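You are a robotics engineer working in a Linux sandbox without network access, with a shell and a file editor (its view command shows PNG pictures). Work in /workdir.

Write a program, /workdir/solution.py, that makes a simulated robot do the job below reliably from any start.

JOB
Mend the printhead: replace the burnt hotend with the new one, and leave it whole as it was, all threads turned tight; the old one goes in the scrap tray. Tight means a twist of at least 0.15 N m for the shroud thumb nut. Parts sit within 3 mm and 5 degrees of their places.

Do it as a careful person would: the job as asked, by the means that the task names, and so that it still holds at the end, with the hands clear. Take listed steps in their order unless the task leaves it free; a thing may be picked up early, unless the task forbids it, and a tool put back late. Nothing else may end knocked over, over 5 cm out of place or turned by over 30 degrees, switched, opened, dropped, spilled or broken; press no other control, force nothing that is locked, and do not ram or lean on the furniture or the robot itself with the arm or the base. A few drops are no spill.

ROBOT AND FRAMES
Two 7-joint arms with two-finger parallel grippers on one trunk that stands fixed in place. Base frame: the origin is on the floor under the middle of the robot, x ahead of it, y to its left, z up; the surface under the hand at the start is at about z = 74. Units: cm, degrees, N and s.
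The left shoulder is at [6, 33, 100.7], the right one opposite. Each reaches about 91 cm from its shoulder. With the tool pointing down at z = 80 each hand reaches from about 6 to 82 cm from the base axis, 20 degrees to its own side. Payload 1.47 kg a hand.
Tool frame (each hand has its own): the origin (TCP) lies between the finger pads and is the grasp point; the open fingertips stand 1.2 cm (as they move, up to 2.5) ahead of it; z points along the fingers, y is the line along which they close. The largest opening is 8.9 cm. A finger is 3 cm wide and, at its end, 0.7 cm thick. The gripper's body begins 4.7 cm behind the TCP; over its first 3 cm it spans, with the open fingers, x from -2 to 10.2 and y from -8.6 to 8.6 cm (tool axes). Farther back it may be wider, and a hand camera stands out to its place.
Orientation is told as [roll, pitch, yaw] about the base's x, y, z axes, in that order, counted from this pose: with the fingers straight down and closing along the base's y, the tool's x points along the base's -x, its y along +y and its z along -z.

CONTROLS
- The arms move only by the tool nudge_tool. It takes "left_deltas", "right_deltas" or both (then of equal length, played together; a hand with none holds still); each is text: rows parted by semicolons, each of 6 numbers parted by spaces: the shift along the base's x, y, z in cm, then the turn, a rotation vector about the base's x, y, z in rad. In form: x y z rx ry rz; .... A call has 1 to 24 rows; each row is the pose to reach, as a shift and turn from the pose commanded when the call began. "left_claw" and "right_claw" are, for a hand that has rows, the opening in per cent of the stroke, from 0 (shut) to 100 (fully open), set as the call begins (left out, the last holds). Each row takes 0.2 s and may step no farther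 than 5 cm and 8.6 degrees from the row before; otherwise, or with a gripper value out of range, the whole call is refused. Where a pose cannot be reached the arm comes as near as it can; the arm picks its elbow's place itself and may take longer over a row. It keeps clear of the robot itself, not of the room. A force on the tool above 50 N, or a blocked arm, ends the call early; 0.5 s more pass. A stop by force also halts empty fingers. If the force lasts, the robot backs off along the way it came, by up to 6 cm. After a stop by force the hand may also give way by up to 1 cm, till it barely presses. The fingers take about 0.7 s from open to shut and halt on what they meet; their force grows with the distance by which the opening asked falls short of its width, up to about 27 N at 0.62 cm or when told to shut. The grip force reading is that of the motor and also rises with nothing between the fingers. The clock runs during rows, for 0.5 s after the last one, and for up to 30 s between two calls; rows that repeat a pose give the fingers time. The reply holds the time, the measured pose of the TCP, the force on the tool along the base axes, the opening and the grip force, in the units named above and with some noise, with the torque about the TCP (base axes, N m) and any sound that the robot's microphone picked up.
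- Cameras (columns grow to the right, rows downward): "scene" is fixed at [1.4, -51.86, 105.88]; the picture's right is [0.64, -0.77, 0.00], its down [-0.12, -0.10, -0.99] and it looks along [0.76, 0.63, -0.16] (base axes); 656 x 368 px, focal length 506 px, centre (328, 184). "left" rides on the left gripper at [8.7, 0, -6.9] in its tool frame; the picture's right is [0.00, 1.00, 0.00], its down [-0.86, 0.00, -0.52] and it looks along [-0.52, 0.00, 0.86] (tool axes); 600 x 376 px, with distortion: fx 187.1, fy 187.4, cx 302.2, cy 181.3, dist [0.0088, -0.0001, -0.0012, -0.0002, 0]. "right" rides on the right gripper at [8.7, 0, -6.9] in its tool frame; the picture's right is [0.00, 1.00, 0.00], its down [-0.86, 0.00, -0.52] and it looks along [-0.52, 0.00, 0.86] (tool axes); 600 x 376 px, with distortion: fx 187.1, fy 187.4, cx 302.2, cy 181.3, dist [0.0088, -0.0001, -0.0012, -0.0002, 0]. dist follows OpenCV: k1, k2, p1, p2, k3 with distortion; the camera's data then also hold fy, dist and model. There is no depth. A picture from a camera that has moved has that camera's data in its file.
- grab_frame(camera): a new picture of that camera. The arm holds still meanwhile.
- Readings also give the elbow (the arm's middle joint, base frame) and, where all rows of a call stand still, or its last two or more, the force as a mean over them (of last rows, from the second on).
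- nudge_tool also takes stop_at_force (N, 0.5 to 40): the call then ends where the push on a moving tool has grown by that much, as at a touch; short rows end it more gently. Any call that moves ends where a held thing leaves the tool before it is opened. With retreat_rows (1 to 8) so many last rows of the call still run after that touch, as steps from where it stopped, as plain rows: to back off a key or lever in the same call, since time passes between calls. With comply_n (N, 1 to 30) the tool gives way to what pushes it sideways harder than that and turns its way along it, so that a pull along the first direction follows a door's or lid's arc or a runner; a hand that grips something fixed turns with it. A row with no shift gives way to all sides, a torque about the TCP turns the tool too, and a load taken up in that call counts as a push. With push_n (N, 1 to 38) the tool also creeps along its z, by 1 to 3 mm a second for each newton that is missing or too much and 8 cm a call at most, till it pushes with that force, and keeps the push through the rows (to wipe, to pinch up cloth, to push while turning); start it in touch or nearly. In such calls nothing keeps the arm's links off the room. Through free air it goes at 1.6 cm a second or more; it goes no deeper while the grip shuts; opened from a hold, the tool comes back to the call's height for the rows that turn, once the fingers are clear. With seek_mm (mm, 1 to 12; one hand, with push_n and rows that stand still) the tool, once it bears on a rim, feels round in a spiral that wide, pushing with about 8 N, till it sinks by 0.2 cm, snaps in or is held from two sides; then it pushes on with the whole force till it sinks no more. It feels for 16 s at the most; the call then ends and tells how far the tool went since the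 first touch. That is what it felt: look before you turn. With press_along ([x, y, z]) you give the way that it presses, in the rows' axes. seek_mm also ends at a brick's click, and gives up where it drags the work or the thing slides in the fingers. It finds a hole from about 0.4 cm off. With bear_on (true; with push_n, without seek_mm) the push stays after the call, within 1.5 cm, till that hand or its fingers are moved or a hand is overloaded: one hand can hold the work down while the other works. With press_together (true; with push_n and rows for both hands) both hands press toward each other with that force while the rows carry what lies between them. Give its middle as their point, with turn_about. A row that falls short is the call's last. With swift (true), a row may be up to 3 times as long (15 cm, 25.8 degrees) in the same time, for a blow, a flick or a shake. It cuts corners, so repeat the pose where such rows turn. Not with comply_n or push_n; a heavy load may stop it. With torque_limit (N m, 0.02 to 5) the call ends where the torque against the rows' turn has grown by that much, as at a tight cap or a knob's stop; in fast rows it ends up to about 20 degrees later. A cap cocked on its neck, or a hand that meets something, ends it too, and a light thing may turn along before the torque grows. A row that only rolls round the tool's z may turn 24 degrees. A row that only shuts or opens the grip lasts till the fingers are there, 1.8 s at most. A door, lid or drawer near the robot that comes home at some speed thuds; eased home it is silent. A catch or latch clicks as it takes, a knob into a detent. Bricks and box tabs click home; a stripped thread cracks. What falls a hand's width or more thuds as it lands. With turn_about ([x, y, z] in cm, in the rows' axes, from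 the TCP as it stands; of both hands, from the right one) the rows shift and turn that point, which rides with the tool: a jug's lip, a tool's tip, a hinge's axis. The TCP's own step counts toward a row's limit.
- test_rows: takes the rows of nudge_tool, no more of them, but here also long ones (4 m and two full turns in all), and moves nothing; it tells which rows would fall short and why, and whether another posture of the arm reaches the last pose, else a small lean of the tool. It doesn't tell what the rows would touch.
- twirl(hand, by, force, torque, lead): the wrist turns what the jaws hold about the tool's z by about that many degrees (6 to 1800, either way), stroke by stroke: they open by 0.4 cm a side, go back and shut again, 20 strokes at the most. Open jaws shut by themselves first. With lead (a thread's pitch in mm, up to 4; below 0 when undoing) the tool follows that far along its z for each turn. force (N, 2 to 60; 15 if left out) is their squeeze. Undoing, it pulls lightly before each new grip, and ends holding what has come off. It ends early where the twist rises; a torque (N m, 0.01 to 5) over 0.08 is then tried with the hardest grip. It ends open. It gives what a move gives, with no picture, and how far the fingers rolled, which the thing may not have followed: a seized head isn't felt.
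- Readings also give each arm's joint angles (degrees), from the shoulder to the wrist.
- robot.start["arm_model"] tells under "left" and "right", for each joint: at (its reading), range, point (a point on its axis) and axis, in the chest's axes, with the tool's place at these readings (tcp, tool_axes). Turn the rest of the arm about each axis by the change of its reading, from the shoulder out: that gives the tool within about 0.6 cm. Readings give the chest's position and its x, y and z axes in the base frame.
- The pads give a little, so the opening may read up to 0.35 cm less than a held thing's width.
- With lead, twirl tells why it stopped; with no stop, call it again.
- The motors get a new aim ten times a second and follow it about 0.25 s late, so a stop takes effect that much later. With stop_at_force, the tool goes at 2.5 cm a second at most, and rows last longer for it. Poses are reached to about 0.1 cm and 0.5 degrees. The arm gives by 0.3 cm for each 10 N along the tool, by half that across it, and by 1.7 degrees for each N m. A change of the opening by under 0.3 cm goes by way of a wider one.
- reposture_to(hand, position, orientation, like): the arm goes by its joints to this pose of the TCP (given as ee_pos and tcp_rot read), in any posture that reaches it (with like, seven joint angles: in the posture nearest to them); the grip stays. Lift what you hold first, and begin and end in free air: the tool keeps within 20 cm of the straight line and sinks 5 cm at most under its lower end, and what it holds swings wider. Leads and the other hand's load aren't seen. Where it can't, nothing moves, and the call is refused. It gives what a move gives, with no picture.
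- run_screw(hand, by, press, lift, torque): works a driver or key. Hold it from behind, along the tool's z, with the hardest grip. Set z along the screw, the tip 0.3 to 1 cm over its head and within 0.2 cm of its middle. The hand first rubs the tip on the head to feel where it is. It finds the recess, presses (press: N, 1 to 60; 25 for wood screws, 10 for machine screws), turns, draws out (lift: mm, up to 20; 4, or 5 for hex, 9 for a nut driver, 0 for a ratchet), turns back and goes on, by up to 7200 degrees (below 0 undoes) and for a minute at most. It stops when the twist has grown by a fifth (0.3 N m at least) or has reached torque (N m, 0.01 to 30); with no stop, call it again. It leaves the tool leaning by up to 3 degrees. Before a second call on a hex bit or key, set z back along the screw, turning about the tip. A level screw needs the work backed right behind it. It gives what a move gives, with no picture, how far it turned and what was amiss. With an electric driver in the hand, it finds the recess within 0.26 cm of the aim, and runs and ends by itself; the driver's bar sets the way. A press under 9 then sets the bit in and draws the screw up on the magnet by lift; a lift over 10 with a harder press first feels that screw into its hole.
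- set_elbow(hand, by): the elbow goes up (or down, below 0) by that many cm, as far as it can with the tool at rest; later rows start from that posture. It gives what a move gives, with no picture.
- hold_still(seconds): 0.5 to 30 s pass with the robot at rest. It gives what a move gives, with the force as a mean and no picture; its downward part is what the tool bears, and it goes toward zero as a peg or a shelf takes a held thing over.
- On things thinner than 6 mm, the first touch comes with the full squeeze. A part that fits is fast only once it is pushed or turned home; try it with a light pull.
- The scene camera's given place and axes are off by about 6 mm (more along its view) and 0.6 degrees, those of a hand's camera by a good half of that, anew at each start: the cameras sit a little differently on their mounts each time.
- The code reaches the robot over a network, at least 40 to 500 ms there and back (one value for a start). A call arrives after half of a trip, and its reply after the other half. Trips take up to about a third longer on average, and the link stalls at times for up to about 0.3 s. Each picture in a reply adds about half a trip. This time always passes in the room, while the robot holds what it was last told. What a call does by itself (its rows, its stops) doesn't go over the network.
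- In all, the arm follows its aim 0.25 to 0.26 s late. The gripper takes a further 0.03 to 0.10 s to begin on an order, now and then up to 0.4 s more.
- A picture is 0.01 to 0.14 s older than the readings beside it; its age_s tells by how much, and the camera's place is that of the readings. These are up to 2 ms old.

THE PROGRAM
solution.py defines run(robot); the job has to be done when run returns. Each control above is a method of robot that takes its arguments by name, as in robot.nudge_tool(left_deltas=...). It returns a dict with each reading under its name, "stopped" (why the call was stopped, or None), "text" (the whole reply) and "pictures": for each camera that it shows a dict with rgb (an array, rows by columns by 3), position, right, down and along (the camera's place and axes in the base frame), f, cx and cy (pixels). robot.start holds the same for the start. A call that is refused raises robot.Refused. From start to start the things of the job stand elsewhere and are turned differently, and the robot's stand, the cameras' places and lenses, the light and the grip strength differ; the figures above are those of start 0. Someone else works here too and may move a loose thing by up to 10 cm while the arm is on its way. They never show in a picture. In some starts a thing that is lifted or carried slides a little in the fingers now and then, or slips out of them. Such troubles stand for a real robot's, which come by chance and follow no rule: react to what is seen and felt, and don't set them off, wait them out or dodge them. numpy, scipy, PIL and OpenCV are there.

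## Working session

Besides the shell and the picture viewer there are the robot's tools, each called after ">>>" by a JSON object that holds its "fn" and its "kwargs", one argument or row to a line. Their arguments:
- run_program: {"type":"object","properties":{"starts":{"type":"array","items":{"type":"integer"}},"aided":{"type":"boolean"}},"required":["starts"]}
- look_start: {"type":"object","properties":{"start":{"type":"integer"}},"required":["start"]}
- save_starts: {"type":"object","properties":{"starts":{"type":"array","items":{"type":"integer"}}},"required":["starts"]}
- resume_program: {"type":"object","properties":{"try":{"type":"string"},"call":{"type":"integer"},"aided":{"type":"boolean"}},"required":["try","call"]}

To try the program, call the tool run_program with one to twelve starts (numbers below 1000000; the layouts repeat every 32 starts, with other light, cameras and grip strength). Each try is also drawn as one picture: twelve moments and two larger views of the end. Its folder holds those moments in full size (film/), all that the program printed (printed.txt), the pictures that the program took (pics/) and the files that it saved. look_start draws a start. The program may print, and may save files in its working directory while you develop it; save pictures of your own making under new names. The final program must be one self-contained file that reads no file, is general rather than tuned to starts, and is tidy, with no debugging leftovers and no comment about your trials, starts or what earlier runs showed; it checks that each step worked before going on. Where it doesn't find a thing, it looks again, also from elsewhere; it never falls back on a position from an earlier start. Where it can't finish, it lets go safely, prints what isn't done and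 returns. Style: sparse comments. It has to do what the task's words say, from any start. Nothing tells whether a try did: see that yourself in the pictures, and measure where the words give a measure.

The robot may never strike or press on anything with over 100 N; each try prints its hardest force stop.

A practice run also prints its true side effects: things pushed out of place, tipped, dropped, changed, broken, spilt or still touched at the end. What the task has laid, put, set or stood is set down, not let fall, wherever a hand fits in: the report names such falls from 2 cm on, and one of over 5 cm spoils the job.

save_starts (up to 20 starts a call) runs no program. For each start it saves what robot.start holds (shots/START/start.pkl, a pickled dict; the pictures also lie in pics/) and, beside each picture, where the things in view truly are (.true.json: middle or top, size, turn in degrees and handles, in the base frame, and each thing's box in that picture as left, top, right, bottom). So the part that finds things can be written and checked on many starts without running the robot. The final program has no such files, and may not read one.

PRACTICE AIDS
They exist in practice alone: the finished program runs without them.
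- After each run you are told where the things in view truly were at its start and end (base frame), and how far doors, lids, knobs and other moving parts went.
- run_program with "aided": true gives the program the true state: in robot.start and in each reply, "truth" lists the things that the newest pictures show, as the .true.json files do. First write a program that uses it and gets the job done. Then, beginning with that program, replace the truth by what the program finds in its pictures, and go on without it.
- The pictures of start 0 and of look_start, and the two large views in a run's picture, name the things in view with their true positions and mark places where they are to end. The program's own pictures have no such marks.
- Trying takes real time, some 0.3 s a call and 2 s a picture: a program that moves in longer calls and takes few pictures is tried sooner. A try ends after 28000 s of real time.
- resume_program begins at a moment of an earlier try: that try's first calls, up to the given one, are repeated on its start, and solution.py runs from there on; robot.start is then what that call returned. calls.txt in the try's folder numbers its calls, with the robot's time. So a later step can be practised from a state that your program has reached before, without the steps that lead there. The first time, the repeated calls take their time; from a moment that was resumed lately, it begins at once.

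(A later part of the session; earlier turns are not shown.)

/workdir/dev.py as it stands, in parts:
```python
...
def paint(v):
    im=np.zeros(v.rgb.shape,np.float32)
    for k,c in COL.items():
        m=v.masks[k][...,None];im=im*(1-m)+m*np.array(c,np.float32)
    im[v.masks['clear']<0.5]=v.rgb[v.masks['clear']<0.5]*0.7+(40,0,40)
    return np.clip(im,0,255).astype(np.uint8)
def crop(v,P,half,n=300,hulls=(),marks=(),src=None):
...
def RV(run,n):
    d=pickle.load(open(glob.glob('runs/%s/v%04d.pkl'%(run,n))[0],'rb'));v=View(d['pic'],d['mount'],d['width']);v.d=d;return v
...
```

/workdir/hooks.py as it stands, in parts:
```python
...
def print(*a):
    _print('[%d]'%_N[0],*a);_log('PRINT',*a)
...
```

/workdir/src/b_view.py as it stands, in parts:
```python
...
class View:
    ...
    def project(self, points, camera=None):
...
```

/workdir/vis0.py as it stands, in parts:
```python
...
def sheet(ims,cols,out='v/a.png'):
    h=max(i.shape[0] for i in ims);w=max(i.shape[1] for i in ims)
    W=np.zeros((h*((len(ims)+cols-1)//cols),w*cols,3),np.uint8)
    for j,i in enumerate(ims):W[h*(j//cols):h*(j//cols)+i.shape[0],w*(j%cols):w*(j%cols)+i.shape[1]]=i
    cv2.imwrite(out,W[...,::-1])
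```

>>> {"fn": "run_program", "kwargs": {
  "starts": [1,3,8,21,31,22],
  "aided": true
}}

```text
start 1: the program ran to its end; ended at 946 s after 185 calls; force stops 0; side effects: none; picture: runs/018_start1/film.png
truly, at the start (base frame, cm): new hotend middle [60.5, -6.7, 75.1], turned 175.0 degrees; fan shroud middle [66.5, 10.5, 79.1], turned -90.0 degrees; shroud thumb nut middle [66.5, 15.3, 80.4], turned -90.0 degrees; shroud thumb nut middle [66.5, 5.7, 80.4], turned -90.0 degrees; burnt hotend middle [66.2, 10.5, 78.0], turned -90.0 degrees; scrap top [76.6, -12.4, 74.4], turned -91.0 degrees; scrap tray middle [76.6, -12.4, 75.4], turned -91.0 degrees
truly, at the end (base frame, cm): new hotend middle [66.2, 10.6, 78.0], turned -90.0 degrees; fan shroud middle [66.5, 10.4, 79.1], turned -90.0 degrees; shroud thumb nut middle [66.5, 15.3, 80.4], turned -35.0 degrees; shroud thumb nut middle [66.5, 5.7, 80.4], turned -63.0 degrees; burnt hotend middle [76.6, -12.7, 75.5], turned 45.0 degrees; scrap top [76.6, -12.4, 74.4], turned -91.0 degrees
[183] The printhead is mended.

start 3: the program ran to its end; ended at 629 s after 190 calls; force stops 0; side effects: none; picture: runs/018_start3/film.png
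truly, at the start (base frame, cm): new hotend middle [56.2, -9.7, 75.1], turned -150.0 degrees; fan shroud middle [71.5, 15.5, 79.1], turned -90.0 degrees; shroud thumb nut middle [71.5, 20.3, 80.4], turned -90.0 degrees; shroud thumb nut middle [71.5, 10.7, 80.4], turned -90.0 degrees; burnt hotend middle [71.2, 15.5, 78.0], turned -90.0 degrees; scrap top [82.4, -5.9, 74.4], turned -101.0 degrees
truly, at the end (base frame, cm): new hotend middle [71.2, 15.5, 78.0], turned 90.0 degrees; fan shroud middle [71.5, 15.5, 79.1], turned -90.0 degrees; shroud thumb nut middle [71.4, 28.3, 74.9], turned -35.0 degrees; shroud thumb nut middle [69.2, 2.9, 74.9], turned -36.0 degrees; burnt hotend middle [82.3, -5.9, 75.5], turned -90.0 degrees; scrap top [82.4, -5.9, 74.4], turned -101.0 degrees; stepper driver module middle [49.2, 65.0, 75.9], turned -90.0 degrees
[110] Trying again: the new hotend slipped out of the fingers.
[143] Trying again: the fan shroud has slid in the fingers.
[172] Trying again: the thumb nut does not lie right in the fingers.
[186] Trying again: the thumb nut slipped out of the fingers.
[188] Trying again: there is no way to move the thumb nut.
[188] Trying again: there is no way to move the thumb nut.
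[188] Trying again: there is no way to move the thumb nut.
[188] Trying again: there is no way to move the thumb nut.
[188] Stopped: the step failed six times. Not done: fit and tighten the first thumb nut; fit and tighten the second thumb nut.

start 8: the program ran to its end; ended at 818 s after 239 calls; force stops 0; side effects: none; picture: runs/018_start8/film.png
truly, at the start (base frame, cm): new hotend middle [70.5, 6.6, 75.2], turned -169.0 degrees; fan shroud middle [66.5, 15.5, 79.1], turned -90.0 degrees; shroud thumb nut middle [66.5, 20.3, 80.4], turned -90.0 degrees; shroud thumb nut middle [66.5, 10.7, 80.4], turned -90.0 degrees; burnt hotend middle [66.2, 15.5, 78.0], turned -90.0 degrees; scrap top [65.5, -5.5, 74.4], turned -88.0 degrees; scrap tray middle [65.5, -5.5, 75.4], turned -88.0 degrees
truly, at the end (base frame, cm): new hotend middle [66.2, 15.5, 78.0], turned -90.0 degrees; fan shroud middle [66.5, 15.4, 79.1], turned -90.0 degrees; shroud thumb nut middle [66.5, 20.3, 80.4], turned -31.0 degrees; shroud thumb nut middle [57.8, 6.4, 74.9], turned -32.0 degrees; burnt hotend middle [65.2, -5.7, 75.5], turned -90.0 degrees; scrap top [65.5, -5.5, 74.4], turned -88.0 degrees; stepper driver module middle [44.2, 65.0, 75.9], turned -90.0 degrees; stepper driver module middle [48.4, 65.0, 75.9], turned 90.0 degrees
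[169] Trying again: the thumb nut does not lie right in the fingers.
[181] Trying again: the thumb nut does not lie right in the fingers.
[194] Trying again: the thumb nut does not lie right in the fingers.
[206] Trying again: the thumb nut does not lie right in the fingers.
[218] Trying again: the thumb nut does not lie right in the fingers.
[231] Trying again: the thumb nut does not lie right in the fingers.
[231] Stopped: the step failed six times. Not done: fit and tighten the second thumb nut.

start 21: the program ran to its end; ended at 963 s after 244 calls; force stops 0; side effects: none; picture: runs/018_start21/film.png
truly, at the start (base frame, cm): new hotend middle [70.3, 0.5, 75.2], turned 19.0 degrees; fan shroud middle [66.5, 10.5, 79.1], turned -90.0 degrees; shroud thumb nut middle [66.5, 15.3, 80.4], turned -90.0 degrees; shroud thumb nut middle [66.5, 5.7, 80.4], turned -90.0 degrees; burnt hotend middle [66.2, 10.5, 78.0], turned -90.0 degrees; scrap top [75.4, -13.9, 74.4], turned -115.0 degrees; scrap tray middle [75.4, -13.9, 75.4], turned -115.0 degrees
truly, at the end (base frame, cm): new hotend middle [66.2, 10.5, 78.0], turned -90.0 degrees; fan shroud middle [66.5, 10.4, 79.1], turned -90.0 degrees; shroud thumb nut middle [66.5, 15.3, 80.4], turned -45.0 degrees; shroud thumb nut middle [66.5, 5.7, 80.4], turned -72.0 degrees; burnt hotend middle [74.7, -15.9, 75.5], turned -150.0 degrees; scrap top [75.4, -13.9, 74.4], turned -115.0 degrees
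[184] Trying again: the thumb nut does not lie right in the fingers.
[196] Trying again: the thumb nut does not lie right in the fingers.
[208] Trying again: the thumb nut does not lie right in the fingers.
[220] Trying again: the thumb nut does not lie right in the fingers.
[242] The printhead is mended.

start 31: the program ran to its end; ended at 619 s after 164 calls; force stops 0; side effects: none; picture: runs/018_start31/film.png
truly, at the start (base frame, cm): new hotend middle [74.7, 5.3, 75.1], turned 146.0 degrees; fan shroud middle [66.5, 5.5, 79.1], turned -90.0 degrees; shroud thumb nut middle [66.5, 10.3, 80.4], turned -90.0 degrees; shroud thumb nut middle [66.5, 0.7, 80.4], turned -90.0 degrees; burnt hotend middle [66.2, 5.5, 78.0], turned -90.0 degrees; scrap top [57.5, -17.2, 74.4], turned -76.0 degrees; scrap tray middle [57.5, -17.2, 75.4], turned -76.0 degrees
truly, at the end (base frame, cm): new hotend middle [74.7, 5.3, 75.1], turned 146.0 degrees; fan shroud middle [56.1, 5.4, 75.4], turned -90.0 degrees; shroud thumb nut middle [66.6, 17.3, 74.9], turned -36.0 degrees; shroud thumb nut middle [63.6, -6.7, 74.9], turned -48.0 degrees; burnt hotend middle [57.3, -17.4, 75.5], turned 105.0 degrees; scrap top [57.6, -17.2, 74.4], turned -76.0 degrees; scrap tray middle [57.6, -17.2, 75.4], turned -76.0 degrees; stepper driver module middle [44.2, 55.0, 75.9], turned -90.0 degrees; stepper driver module middle [48.4, 55.0, 75.9], turned 90.0 degrees; flat fuse middle [52.6, 55.0, 75.7], turned -90.0 degrees; stepper driver module middle [48.4, 59.5, 75.9], turned -90.0 degrees; bed relay middle [52.6, 59.5, 76.0], turned -90.0 degrees; terminal plug middle [56.8, 59.5, 75.8], turned -90.0 degrees; flat fuse middle [48.4, 64.0, 75.7],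 turned -90.0 degrees; terminal plug middle [52.6, 64.0, 75.8], turned -90.0 degrees
[92] Trying again: the scrap tray is out of this hand's reach.
[99] Trying again: the burnt hotend is not where it was.
[119] Trying again: something is in the way of the burnt hotend.
[137] Trying again: something is in the way of the burnt hotend.
[161] Trying again: there is no way to move the new hotend.
[161] Trying again: there is no way to move the new hotend.
[161] Trying again: there is no way to move the new hotend.
[161] Trying again: there is no way to move the new hotend.
[161] Trying again: there is no way to move the new hotend.
[161] Trying again: there is no way to move the new hotend.
[161] Stopped: the step failed six times. Not done: fit the new hotend; fit the fan shroud; fit and tighten the first thumb nut; fit and tighten the second thumb nut.

start 22: the program ran to its end; ended at 730 s after 158 calls; force stops 0; side effects: none; picture: runs/018_start22/film.png
truly, at the start (base frame, cm): new hotend middle [62.5, -5.3, 75.1], turned -98.0 degrees; fan shroud middle [66.5, 10.5, 79.1], turned -90.0 degrees; shroud thumb nut middle [66.5, 15.3, 80.4], turned -90.0 degrees; shroud thumb nut middle [66.5, 5.7, 80.4], turned -90.0 degrees; burnt hotend middle [66.2, 10.5, 78.0], turned -90.0 degrees; scrap top [84.1, -8.4, 74.4], turned -88.0 degrees
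truly, at the end (base frame, cm): new hotend middle [66.2, 10.5, 78.0], turned -90.0 degrees; fan shroud middle [66.5, 10.4, 79.1], turned -90.0 degrees; shroud thumb nut middle [66.5, 15.3, 80.4], turned -46.0 degrees; shroud thumb nut middle [52.6, 9.0, 74.8], turned 142.0 degrees; burnt hotend middle [83.3, -8.9, 75.5], turned 90.0 degrees; scrap top [84.1, -8.4, 74.4], turned -88.0 degrees; stepper driver module middle [44.2, 60.0, 75.9], turned -90.0 degrees; stepper driver module middle [48.4, 60.0, 75.9], turned 90.0 degrees; stepper driver module middle [44.2, 64.5, 75.9], turned 90.0 degrees; stepper driver module middle [48.4, 64.5, 75.9], turned -90.0 degrees; bed relay middle [52.6, 64.5, 76.0], turned -90.0 degrees
[49] Trying again: the thumb nut slipped out of the fingers.
[156] Trying again: there is no way to move the thumb nut.
[156] Trying again: there is no way to move the thumb nut.
[156] Trying again: there is no way to move the thumb nut.
[156] Trying again: there is no way to move the thumb nut.
[156] Trying again: there is no way to move the thumb nut.
[156] Trying again: there is no way to move the thumb nut.
[156] Stopped: the step failed six times. Not done: fit and tighten the second thumb nut.
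```

```bash
cd /workdir; for s in 1 3 8 21 31 22; do tail -1 runs/018_start$s/log.txt; done
cat > lg.sh <<'E'
#!/bin/bash
# lg.sh run from to [all]
awk -v a=$2 -v b=$3 '{ if ($1 ~ /^[0-9]+$/) n=$1; if (n>=a && n<=b) print }' runs/${1/_/_start}/log.txt | sed -e "s/truth //; s/ nudge//; s/row [0-9]* (.* hand): the force on the tool changed.*/TOUCH/; s/{'claw': [0-9.]*}//; s/shroud thumb //; s/, /,/g; s/        /   /; s/ t\[-\?0\.[0-9],-\?0\.[0-9]\]//g" | cut -c1-170
E
chmod +x lg.sh; ./lg.sh 018_3 96 190 | grep -v -E "^ +(fan shroud|burnt|scrap)" | head -150
```

```text
END real 820
END real 514
END real 680
END real 831
END real 490
END real 561
  96  488.7 r 6 [81.04,-6.02,78.7] y-179.7 t[-0.3,26.3] w 2.18 F [-0.1,-0.7,-0.6] J7 23.5 {'force': 3.0}  
  97  490.9 r 13 [81.03,-5.93,77.92] y-179.7 t[-0.3,26.3] w 2.18 F [0.3,-0.9,1.2] J7 23.7 {'force': 2.5}  TOUCH
  98  492.2 r 2 [81.04,-5.94,77.92] y-179.7 t[-0.3,26.2] w 3.38 F [-0.6,0.3,-0.6] J7 23.7   
  99  493.8 r 5 [81.06,-5.97,82.34] y-179.7 t[-0.3,26.2] w 3.38 F [0.7,0.3,-0.3] J7 23.1   
 100 look right
   fit grey [82.54,-6.12,75.5] y-0.2 moved [-0.01,-0.21,0.0] score 0.82
 101 look right
   fit yellow [82.53,-6.1,75.4] y78.3 moved [-0.01,0.0,0.0] score 0.92
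STEP 6 fit_new_hotend after call 101 real 407
     == plan cpu 0.0 ('new hotend','left','grip','[-0.6,0.0,2.25] y180.0','to','[71.5,15.46,78.0] y0.2',True)
 102  499.2 r 21 [38.14,-28.99,99.15] y-36.8 t[0.3,1.0] w 3.38 F [-0.5,-0.7,-0.7] J7 -141.7   
 103  500.2 r 2 [36.04,-29.97,100.09] y-30.0 w 3.38 F [0.5,0.5,-0.1] J7 -148.7   
 104  504.3 l 17 [56.01,-9.8,81.89] y119.6 w 5.19 F [0.3,-0.1,-0.8] J7 -15.7   
 105 look left
   new hotend [56.2,-9.7,75.1] -150.0 0 [74.0,76.2] in tool [0.01,-0.24,6.79]
   fit blue [56.32,-10.01,75.1] y-60.4 moved [-0.11,0.13,0.0] score 0.86
 106  505.8 l 3 [56.09,-9.39,80.33] y119.6 w 4.2 F [0.2,0.5,-0.9] J7 -15.5   
 107  508.3 l 9 [56.09,-9.42,77.26] y119.6 w 4.2 F [-0.3,-0.9,-0.5] J7 -15.3 {'force': 5.0}  
 108  509.5 l 2 [56.09,-9.41,77.27] y119.6 w 2.19 F [0.0,0.5,-0.2] J7 -15.3   
 109 look left
   new hotend [56.3,-9.7,75.1] -150.0 0 [74.0,76.2] in tool [0.36,-0.03,2.17]
   fit blue [56.51,-10.13,75.1] y-60.4 moved [0.1,-0.18,0.0] score 0.80
     == seen_hold cpu 0.1 [0.84,0.0,2.17]
 110  512.0 l 5 [55.92,-9.44,84.95] y119.6 w 0.02 F [-0.1,-0.3,1.5] J7 -15.7   stopped in row 5 (left hand): the held thing left the tool; the commanded pose is now the m
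PRINT Trying again: the new hotend slipped out of the fingers.
 111  516.3 l 18 [51.85,15.96,99.09] y10.1 t[-0.2,-20.0] w 8.88 F [-0.9,-0.9,0.2] J7 -138.4   
 112 look left
   fit blue [52.85,-10.42,75.1] y-31.1 moved [-0.4,0.4,0.0] score 0.86
     == plan cpu 0.0 ('new hotend','left','grip','[-0.6,0.0,2.25] y180.0','to','[71.5,15.46,78.0] y0.2',True)
 113  521.5 l 21 [52.4,-9.99,81.8] y148.7 w 5.21 F [-1.2,-0.9,0.4] J7 15.4   
 114 look left
   new hotend [52.5,-10.3,75.1] 58.0 180 [74.0,76.2] in tool [0.26,0.19,6.7]
   fit blue [52.69,-10.47,75.1] y-32.0 moved [-0.16,-0.05,0.0] score 0.91
 115  523.0 l 3 [52.24,-10.15,80.27] y148.1 w 4.21 F [-0.7,0.1,-0.6] J7 15.3   
 116  525.4 l 9 [52.1,-10.17,77.37] y148.1 w 4.21 F [0.2,-0.4,0.1] J7 15.6 {'force': 5.0}  
 117  526.9 l 2 [52.15,-10.17,77.42] y148.2 w 2.21 F [-0.3,0.4,0.1] J7 15.9   
 118 look left
   new hotend [52.5,-10.4,75.1] 58.0 180 [74.0,76.2] in tool [0.41,0.02,2.32]
   fit blue [52.78,-10.56,75.1] y-31.8 moved [0.1,-0.06,0.0] score 0.89
     == seen_hold cpu 0.1 [0.73,0.0,2.32]
 119  528.9 l 5 [52.28,-10.18,84.8] y148.2 w 2.21 F [-0.6,0.2,0.0] J7 15.2   
 120  531.9 l 12 [70.44,15.49,84.82] y179.8 w 2.21 F [-0.3,0.0,-0.3] J7 14.9   
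 121  533.2 l 3 [70.4,15.47,82.25] y-179.7 w 2.21 F [-0.2,-0.6,-0.4] J7 15.6   
 122 look left
   new hotend [70.7,15.5,79.9] 90.0 180 [78.8,81.0] in tool [0.29,-0.02,2.35]
   fit blue [71.12,15.48,79.93] y0.3 moved [-0.02,-0.0,-0.0] score 0.82
     == seen_hold cpu 0.1 [0.71,0.0,2.32]
 123  534.3 l 1 [70.44,15.36,82.25] y-179.7 w 2.21 F [0.1,-0.2,0.0] J7 15.7   
 124  535.1 l 1 [70.58,15.38,82.36] y-179.7 w 2.21 F [-0.2,-0.7,-0.7] J7 15.4   
 125  536.0 l 1 [70.51,15.46,82.29] y-179.7 w 2.21 F [0.1,0.3,-0.3] J7 15.3   
 126  538.4 l 9 [70.49,15.44,81.34] y-179.7 w 2.21 F [0.7,-0.2,-0.1] J7 15.3 {'force': 3.0}  
 127  542.0 l 21 [70.88,15.49,81.35] y-179.7 w 2.21 F [0.4,0.1,-0.5] J7 15.2 {'force': 2.5}  TOUCH
 128  545.9 l 15 [70.86,15.46,80.33] y-179.7 w 2.21 F [-0.8,-0.8,0.2] J7 15.3 {'force': 6.0}  TOUCH
 129  547.1 l 2 [70.8,15.56,80.34] y-179.7 w 4.21 F [0.0,-0.5,-0.4] J7 15.2   
 130  548.7 l 5 [70.86,15.58,83.37] y-179.7 w 4.21 F [-0.2,0.2,0.5] J7 15.2   
 131 look left
   new hotend [71.2,15.5,78.0] 90.0 180 [76.9,79.1] in tool [0.34,0.08,5.37]
   fit blue [71.52,15.4,78.0] y-0.2 moved [0.02,-0.06,0.0] score 0.87
STEP 7 fit_shroud after call 131 real 447
     == plan cpu 0.0 ('fan shroud','left','grip','[0.0,0.0,2.95] y180.0','to','[71.5,15.46,79.1] y0.2',True)
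 132  550.1 l 2 [70.91,15.48,83.78] y-179.7 w 4.21 F [0.3,-0.2,-1.1] J7 15.3   
 133  551.7 l 5 [60.4,14.76,83.82] y-179.7 w 6.59 F [0.1,-0.2,0.7] J7 18.9   
 134  552.8 l 2 [60.32,14.74,82.84] y-179.7 w 6.59 F [-0.2,0.1,-0.4] J7 19.0   
 135 look left
   fit orange [60.34,14.81,75.4] y0.7 moved [-0.02,-0.0,0.0] score 0.71
 136  554.2 l 3 [60.31,14.9,81.41] y-179.2 w 5.61 F [0.2,0.4,-1.0] J7 19.3   
 137  556.7 l 9 [60.32,14.82,78.32] y-179.2 w 5.61 F [-0.4,0.0,0.1] J7 19.3 {'force': 5.0}  
 138  558.1 l 2 [60.34,14.8,78.35] y-179.3 w 3.99 F [-0.9,-0.5,-0.1] J7 19.3   
 139 look left
   fit orange [60.33,14.79,75.4] y0.7 moved [-0.01,-0.0,0.0] score 0.63
     == seen_hold cpu 0.1 [0.02,0.02,2.95]
 140  560.1 l 5 [60.26,14.83,85.97] y-179.3 w 3.99 F [0.2,-0.2,-0.5] J7 19.4   
 141  561.8 l 5 [71.5,15.58,85.46] y-179.8 w 3.99 F [0.6,0.0,-0.7] J7 15.0   
 142  563.0 l 3 [71.49,15.4,83.97] y-179.8 w 3.99 F [0.4,1.0,0.3] J7 15.3   
 143 look left
   new hotend [71.2,15.5,78.0] 90.0 180 [76.9,79.1] in tool [-0.29,-0.09,5.97]
   fit orange [71.82,15.39,81.02] y0.2 moved [0.31,0.0,0.0] score 0.62
     == seen_hold cpu 0.1 [0.4,0.04,2.95]
PRINT Trying again: the fan shroud has slid in the fingers.
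 144  564.5 l 2 [71.5,15.45,85.82] y-179.8 w 3.99 F [0.1,-0.2,-0.3] J7 15.1   
 145  566.1 l 5 [60.0,14.84,86.03] y-179.8 w 3.99 F [-1.3,-0.2,0.0] J7 19.0   
 146  567.7 l 5 [59.91,14.97,81.13] y-179.8 w 3.99 F [-0.7,0.1,-0.1] J7 19.3   
 147  569.8 l 7 [60.0,14.85,78.89] y-179.8 w 3.99 F [0.3,0.1,0.5] J7 19.5 {'force': 3.0}  
 148  571.0 l 13 [60.0,14.85,78.89] y-179.8 w 3.99 F [-0.5,0.4,0.2] J7 19.5 {'force': 2.5}   TOUCH
 149  572.3 l 2 [60.0,14.85,78.89] y-179.8 w 5.21 F [-0.1,0.6,0.3] J7 19.5   
 150  573.9 l 5 [59.93,14.82,83.44] y-179.8 w 5.21 F [0.3,-0.4,0.3] J7 19.4   
 151 look left
   fit orange [60.04,14.81,75.4] y1.0 moved [-0.38,-0.02,0.0] score 0.70
     == plan cpu 0.0 ('fan shroud','left','grip','[0.0,0.0,2.95] y180.0','to','[71.5,15.46,79.1] y0.2',True)
 152  575.3 l 2 [60.02,14.78,82.81] y-179.3 w 6.6 F [-0.5,-0.4,-0.1] J7 19.6   
 153 look left
   fit orange [60.04,14.8,75.4] y0.9 moved [0.0,-0.0,0.0] score 0.72
 154  576.8 l 3 [60.08,14.85,81.32] y-178.8 w 5.61 F [-0.1,0.8,-0.1] J7 19.9   
 155  579.2 l 9 [60.01,14.71,78.44] y-178.8 w 5.61 F [0.3,0.1,-0.4] J7 20.1 {'force': 5.0}  
 156  580.6 l 2 [59.96,14.76,78.47] y-178.8 w 3.99 F [-0.7,-0.5,0.2] J7 20.1   
 157 look left
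   fit orange [60.02,14.76,75.4] y1.2 moved [-0.02,-0.0,0.0] score 0.61
     == seen_hold cpu 0.1 [0.1,0.04,3.07]
 158  582.6 l 5 [59.92,14.68,85.93] y-178.8 w 3.99 F [-0.1,-0.2,0.0] J7 20.1   
 159  584.2 l 5 [71.42,15.51,85.98] y-179.9 w 3.99 F [-0.2,0.5,-1.1] J7 15.3   
 160  585.5 l 3 [71.41,15.53,83.83] y-179.9 w 3.99 F [0.4,1.0,-0.9] J7 15.3   
 161 look left
   new hotend [71.2,15.5,78.0] 90.0 180 [76.9,79.1] in tool [-0.21,0.05,5.83]
   fit orange [71.49,15.51,80.76] y0.1 moved [-0.02,-0.0,0.0] score 0.68
     == seen_hold cpu 0.1 [0.09,0.01,3.07]
 162  590.5 l 22 [71.48,15.52,82.2] y-179.9 w 3.99 F [0.0,-0.6,0.7] J7 15.1 {'force': 3.0}  TOUCH
 163  591.7 l 2 [71.48,15.52,82.2] y-179.9 w 5.58 F [-0.2,0.8,0.4] J7 15.1   
 164  593.4 l 5 [71.51,15.57,85.13] y-179.9 w 5.58 F [0.0,0.2,-0.1] J7 15.0   
 165 look left
   new hotend [71.2,15.5,78.0] 90.0 180 [76.9,79.1] in tool [-0.26,0.06,7.13]
   fit orange [71.57,15.52,79.1] y0.4 moved [0.06,0.05,0.0] score 0.70
STEP 8 fit_nut after call 165 real 487
     == plan cpu 0.0 ('thumb nut','left','grip','[0.0,0.0,2.2] y90.0','to','[71.49,20.26,80.35] y0.2',True)
 166  596.9 l 13 [70.92,28.47,83.04] y90.2 w 5.19 F [0.0,0.5,0.0] J7 -79.0   
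 167  597.9 l 2 [70.99,28.43,81.51] y90.2 w 5.19 F [-0.5,0.4,-0.2] J7 -79.0   
 168 look left
   nut [70.9,28.4,74.9] -27.0 0 [74.0,75.7] in tool [0.01,0.07,6.61]
   fit green [70.96,28.44,74.85] y-0.2 moved [0.0,0.03,0.0] score 0.71
 169  599.4 l 3 [70.92,28.38,80.11] y89.7 w 4.2 F [0.3,-0.1,-0.7] J7 -79.3   
 170  601.9 l 9 [71.0,28.41,76.95] y89.7 w 4.2 F [0.4,-1.3,0.5] J7 -79.0 {'force': 5.0}  
 171  603.3 l 2 [71.01,28.43,77.07] y89.7 w 2.19 F [-0.2,-0.2,-0.1] J7 -79.0   
 172 look left
   nut [71.0,28.4,74.9] -27.0 1 [74.0,75.7] in tool [0.02,0.01,2.17]
   fit green [71.01,28.61,74.85] y-0.3 moved [0.0,0.17,-0.0] score 0.34
PRINT Trying again: the thumb nut does not lie right in the fingers.
 173  604.9 l 3 [70.72,28.33,79.63] y89.7 w 2.19 F [-0.5,-0.1,-0.6] J7 -78.8   
 174  606.7 l 6 [70.94,28.34,77.71] y89.7 w 2.19 F [0.2,-0.7,-0.2] J7 -78.6 {'force': 3.0}  
 175  609.6 l 13 [70.86,28.34,76.53] y89.7 w 2.16 F [0.3,0.1,0.6] J7 -78.5 {'force': 2.5}  TOUCH
 176  610.8 l 2 [70.85,28.33,76.53] y89.7 w 3.43 F [0.5,-0.2,-0.4] J7 -78.5   
 177  612.4 l 5 [70.86,28.49,80.95] y89.7 w 3.43 F [0.6,-0.2,0.5] J7 -79.2   
 178 look left
   nut [70.9,28.4,74.9] -36.0 0 [74.0,75.7] in tool [0.1,-0.02,6.05]
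   fit green [70.91,28.37,74.85] y0.3 moved [0.04,0.01,0.0] score 0.71
     == plan cpu 0.0 ('thumb nut','left','grip','[0.0,0.0,2.2] y90.0','to','[71.49,20.26,80.35] y0.2',True)
 179  613.8 l 2 [70.93,28.32,81.58] y90.2 w 5.24 F [-0.1,-0.5,-0.6] J7 -78.6   
 180 look left
   nut [70.9,28.4,74.9] -36.0 0 [74.0,75.7] in tool [-0.07,0.05,6.68]
   fit green [70.93,28.37,74.85] y0.7 moved [0.02,0.0,0.0] score 0.69
 181  615.3 l 3 [70.89,28.31,80.04] y90.7 w 4.25 F [-0.3,0.4,0.4] J7 -78.2   
 182  617.7 l 9 [70.99,28.36,76.9] y90.7 w 4.25 F [-0.1,-0.4,0.0] J7 -77.9 {'force': 5.0}  
 183  618.5 l 1 [71.0,28.36,77.12] y90.7 w 4.25 F [-1.0,0.2,-0.3] J7 -77.9   
 184  619.8 l 2 [70.99,28.36,77.12] y90.7 w 2.16 F [-0.1,-0.3,-0.1] J7 -77.9   
 185 look left
   nut [71.0,28.4,74.9] -36.0 0 [74.0,75.7] in tool [-0.04,-0.01,2.22]
   fit green [70.98,28.47,74.85] y0.7 moved [-0.0,0.1,-0.0] score 0.38
     == seen_hold cpu 0.1 [0.06,-0.03,2.27]
 186  622.1 l 5 [70.95,28.42,84.68] y90.7 w 0.0 F [-0.2,0.9,-0.4] J7 -78.8   stopped in row 5 (left hand): the held thing left the tool; the commanded pose is now the mea
PRINT Trying again: the thumb nut slipped out of the fingers.
 187  625.5 l 14 [52.04,15.99,99.03] y10.0 t[0.0,-20.2] w 8.9 F [-1.2,0.3,-0.7] J7 -140.9   
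 188 look left
```

```bash
cd /workdir && ./lg.sh 018_22 42 56 | grep -v -E "^ +(fan shroud|burnt|scrap|new)"; ./lg.sh 018_3 188 190; ./lg.sh 018_8 164 170 | grep -v -E "^ +(fan shroud|burnt|scrap|new)"; ./lg.sh 018_21 180 185 | grep -v -E "^ +(fan shroud|burnt|scrap|new)"; python3 - <<'E'
from dev import *
for r,n in(('018_start3',188),('018_start22',51)):
    print([ (t['name'],t['centre'],t['yaw'],t.get('tilt'),t.get('foot_top_z')) for t in RV(r,n).d['truth'] if 'nut' in t['name']])
ims=[]
for n,P in ((105,[56.4,-9.9,75.1]),(109,[56.4,-9.9,75.1]),(114,[52.7,-10.5,75.1]),(118,[52.7,-10.5,75.1])):
    ims.append(crop(RV('018_start3',n),P,4.5,400))
ims+=[crop(RV('018_start3',131),[71.5,15.5,78],4.5,400),crop(RV('018_start3',188),[71.4,28.3,74.9],4.5,400),crop(RV('018_start22',51),[52.6,9,74.8],4.5,400)]
sheet(ims,4)
E
```

```text
  42  230.8 l 1 [66.48,5.77,82.52] y89.8 w 4.29 F [-0.2,-0.1,0.1] J7 -58.4   
  43  231.6 l 1 [66.45,5.72,82.53] y89.3 w 4.29 F [-0.4,0.5,0.1] J7 -59.1   
  44  296.9 l twirl 1 [66.51,5.76,82.79] y-30.2 w 3.3 F [-0.4,0.6,-0.1] J7 163.3 {'by': -1800.0,'lead': -0.8,'force': 40.0} -960.0 
  45  370.2 l twirl 1 [66.5,5.72,82.94] y-30.6 w 3.3 F [0.0,0.2,-0.5] J7 163.2 {'by': -1800.0,'lead': -0.8,'force': 40.0} -900.0 
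  46  400.9 l twirl 1 [66.55,5.68,83.47] y-30.5 w 2.2 F [0.7,-1.0,0.5] J7 163.5 {'by': -1800.0,'lead': -0.8,'force': 40.0} -360.0 it has come off its thread and is still 
  47  401.9 l 2 [66.55,5.68,83.46] y-30.5 w 2.2 F [-0.3,-0.2,0.3] J7 163.5   
  48  404.5 l 10 [66.49,5.73,85.36] y-30.5 w 2.2 F [-0.6,0.1,-0.5] J7 163.8 {'force': 12.0}  
  49  406.2 l 5 [56.61,5.93,83.05] y-30.6 w 0.0 F [0.6,1.1,0.0] J7 166.6   
PRINT Trying again: the thumb nut slipped out of the fingers.
  50  411.0 l 21 [54.38,10.82,90.81] y173.3 t[-0.2,-9.8] w 8.87 F [-0.4,0.1,-0.3] J7 15.1   
  51  415.8 l 21 [52.15,15.75,98.71] y17.4 t[0.3,-19.6] w 8.88 F [0.0,0.3,-0.5] J7 -127.4   
  52  416.9 l 2 [52.0,16.11,98.94] y10.2 t[-0.0,-19.9] w 8.83 F [-0.5,0.1,0.3] J7 -137.0   
  53 look left
   fit green [52.44,9.13,74.85] y-33.7 moved [0.06,0.0,0.0] score 0.65
   fit green [52.55,9.08,74.85] y151.8 moved [0.17,-0.05,0.0] score 0.78
   fit green [52.35,9.09,75.08] y42.4 t[0.0,90.0] moved [-0.03,-0.05,0.0] score 0.84
STEP 4 take_off_shroud after call 53 real 333
     == plan cpu 0.0 ('fan shroud','left','grip','[0.0,0.0,2.95] y0.0','to','[56.6,19.49,75.4] y-15.3',True)
  54  419.7 l 8 [66.38,10.51,86.4] y-0.3 w 6.66 F [0.4,0.0,-0.3] J7 -158.1   
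  55  420.9 l 3 [66.44,10.6,85.19] y-0.3 w 5.65 F [-1.1,-0.4,0.5] J7 -158.1   
  56  421.7 l 1 [66.47,10.44,85.06] y-0.3 w 5.65 F [0.4,0.9,-0.4] J7 -158.0   
 188 look left
   fit green [71.85,28.44,74.85] y-171.1 moved [0.33,0.15,0.0] score 0.50
   fit green [71.91,28.46,74.85] y-171.1 moved [0.39,0.17,0.0] score 0.54
   fit green [71.55,28.3,75.08] y132.1 t[0.0,90.0] moved [0.03,0.01,0.0] score 0.60
PRINT Trying again: there is no way to move the thumb nut.
PRINT Trying again: there is no way to move the thumb nut.
PRINT Trying again: there is no way to move the thumb nut.
PRINT Trying again: there is no way to move the thumb nut.
PRINT Stopped: the step failed six times. Not done: fit and tighten the first thumb nut; fit and tighten the second thumb nut.
 189  628.4 l 9 [35.85,29.98,100.04] y29.9 w 8.9 F [0.2,-0.4,-0.4] J7 -151.0   
 190  629.4 r 2 [36.07,-29.96,99.98] y-30.1 w 3.38 F [-0.2,-0.2,0.0] J7 -148.6   
END real 514
 164 look left
   nut [57.7,6.4,74.9] -32.0 0 [74.0,75.7] in tool [-0.01,0.08,6.57]
   fit green [57.74,6.35,74.85] y1.1 moved [-0.0,-0.02,0.0] score 0.75
 165  728.8 l 3 [57.66,6.42,80.11] y91.3 w 4.19 F [0.5,-0.6,0.3] J7 -52.4   
 166  731.2 l 9 [57.88,6.27,77.0] y91.3 w 4.19 F [0.4,0.0,0.7] J7 -51.5 {'force': 5.0}  
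 167  732.0 l 1 [57.8,6.31,77.0] y91.3 w 4.19 F [0.4,0.2,-0.6] J7 -51.5   
 168  733.4 l 2 [57.8,6.31,77.0] y91.3 w 2.16 F [-0.1,-0.2,0.2] J7 -51.5   
 169 look left
   nut [57.8,6.4,74.9] -32.0 0 [74.0,75.7] in tool [-0.09,-0.0,2.1]
   fit green [57.8,6.22,74.85] y1.3 moved [0.0,-0.13,0.0] score 0.23
PRINT Trying again: the thumb nut does not lie right in the fingers.
 170  734.7 l 3 [57.59,6.27,79.63] y91.2 w 2.16 F [0.1,-0.7,0.3] J7 -51.6   
 180  736.8 l 3 [64.2,-1.96,80.13] y89.3 w 4.19 F [-0.1,0.5,0.3] J7 -52.6   
 181  739.2 l 9 [64.38,-1.76,77.05] y89.3 w 4.19 F [-0.8,-0.5,-1.0] J7 -52.6 {'force': 5.0}  
 182  740.0 l 1 [64.29,-1.84,77.04] y89.8 w 4.19 F [-0.1,1.0,-1.4] J7 -51.6   
 183  741.3 l 2 [64.37,-1.87,77.09] y89.8 w 2.21 F [0.1,-0.2,0.1] J7 -51.6   
 184 look left
   nut [64.3,-1.9,74.9] -45.0 0 [74.0,75.7] in tool [0.03,0.07,2.19]
   fit green [64.37,-1.79,74.85] y-0.2 moved [0.0,0.11,0.0] score 0.34
PRINT Trying again: the thumb nut does not lie right in the fingers.
 185  742.7 l 3 [64.25,-1.92,79.66] y89.8 w 2.21 F [0.5,-0.7,-1.3] J7 -51.8   
[('shroud thumb nut', [71.4, 28.3, 74.9], -35.0, 0, [74.0, 75.7]), ('shroud thumb nut', [69.2, 2.9, 74.9], -36.0, 0, [74.0, 75.7])]Traceback (most recent call last):
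  File "<stdin>", line 3, in <module>
  File "/workdir/dev.py", line 35, in RV
    d=pickle.load(open(glob.glob('runs/%s/v%04d.pkl'%(run,n))[0],'rb'));v=View(d['pic'],d['mount'],d['width']);v.d=d;return v
                       ~~~~~~~~~~~~~~~~~~~~~~~~~~~~~~~~~~~~~~^^^
IndexError: list index out of range
```

View /workdir/v/a.png

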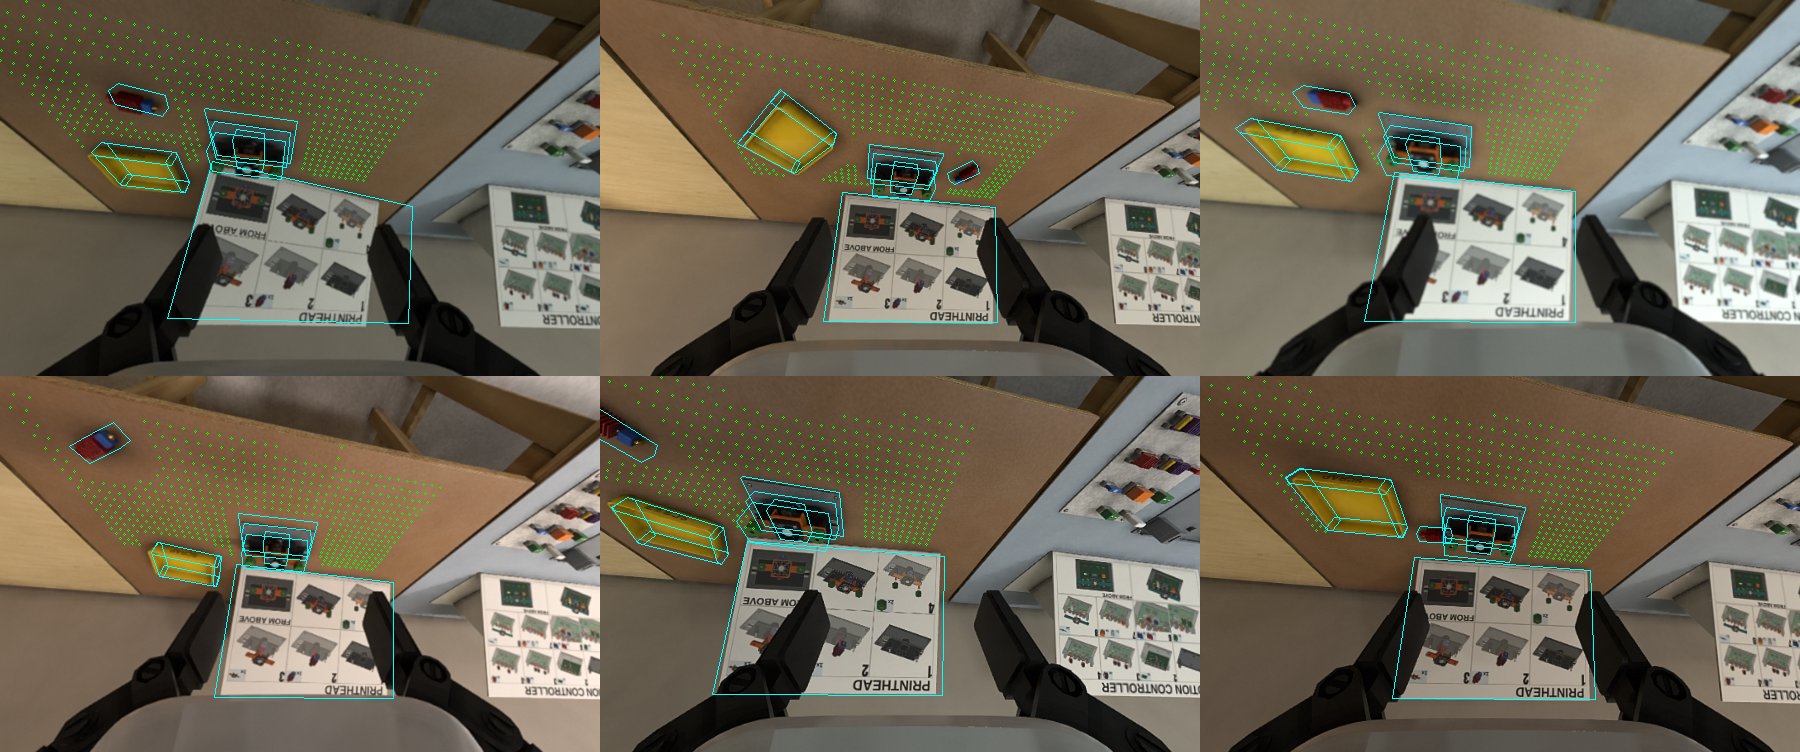

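```bash
cd /workdir && python3 - <<'E'
from dev import *
for r,n in(('018_start22',53),):
    print([ (t['name'],t['centre'],t['yaw'],t.get('tilt'),t.get('foot_top_z')) for t in RV(r,n).d['truth'] if 'nut' in t['name']])
ims=[]
for n,P in ((105,[56.4,-9.9,75.1]),(109,[56.4,-9.9,75.1]),(114,[52.7,-10.5,75.1]),(118,[52.7,-10.5,75.1])):
    ims.append(crop(RV('018_start3',n),P,4.5,300))
ims+=[crop(RV('018_start3',188),[71.4,28.3,74.9],4.5,300),crop(RV('018_start22',53),[52.6,9,74.8],4.5,300)]
for r,n,P in(('018_start8',169,[57.8,6.4,74.9]),('018_start21',184,[64.3,-1.9,74.9]),('018_start3',172,[71,28.4,74.9]),('018_start3',168,[71,28.4,74.9])):
    v=RV(r,n);ims+=[crop(v,P,2.5,300),crop(v,P,2.5,300,src=paint(v))]
    c=v.project(np.array(P)).astype(int);print(v.rgb[c[1]-16:c[1]+20:4,c[0]+8].astype(int).tolist())
sheet(ims,5)
E
```

```text
[('shroud thumb nut', [64.2, 22.4, 74.9], -24.0, 0, [74.0, 75.7]), ('shroud thumb nut', [52.6, 9.0, 74.8], 142.0, 180, [74.0, 75.7])]
[[20, 16, 9], [9, 10, 3], [8, 10, 2], [7, 9, 2], [85, 89, 78], [85, 89, 78], [50, 45, 3], [54, 48, 12], [90, 94, 82]]
[[15, 10, 6], [11, 10, 3], [11, 12, 4], [11, 11, 4], [44, 49, 43], [46, 53, 46], [59, 61, 49], [76, 83, 74], [83, 93, 86]]
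[[15, 10, 5], [9, 8, 3], [9, 11, 4], [10, 12, 3], [34, 38, 28], [45, 48, 40], [60, 59, 49], [77, 80, 70], [89, 91, 78]]
[[57, 41, 29], [40, 30, 21], [20, 23, 8], [22, 33, 13], [88, 111, 81], [92, 113, 80], [92, 114, 83], [100, 108, 81], [136, 109, 89]]
```

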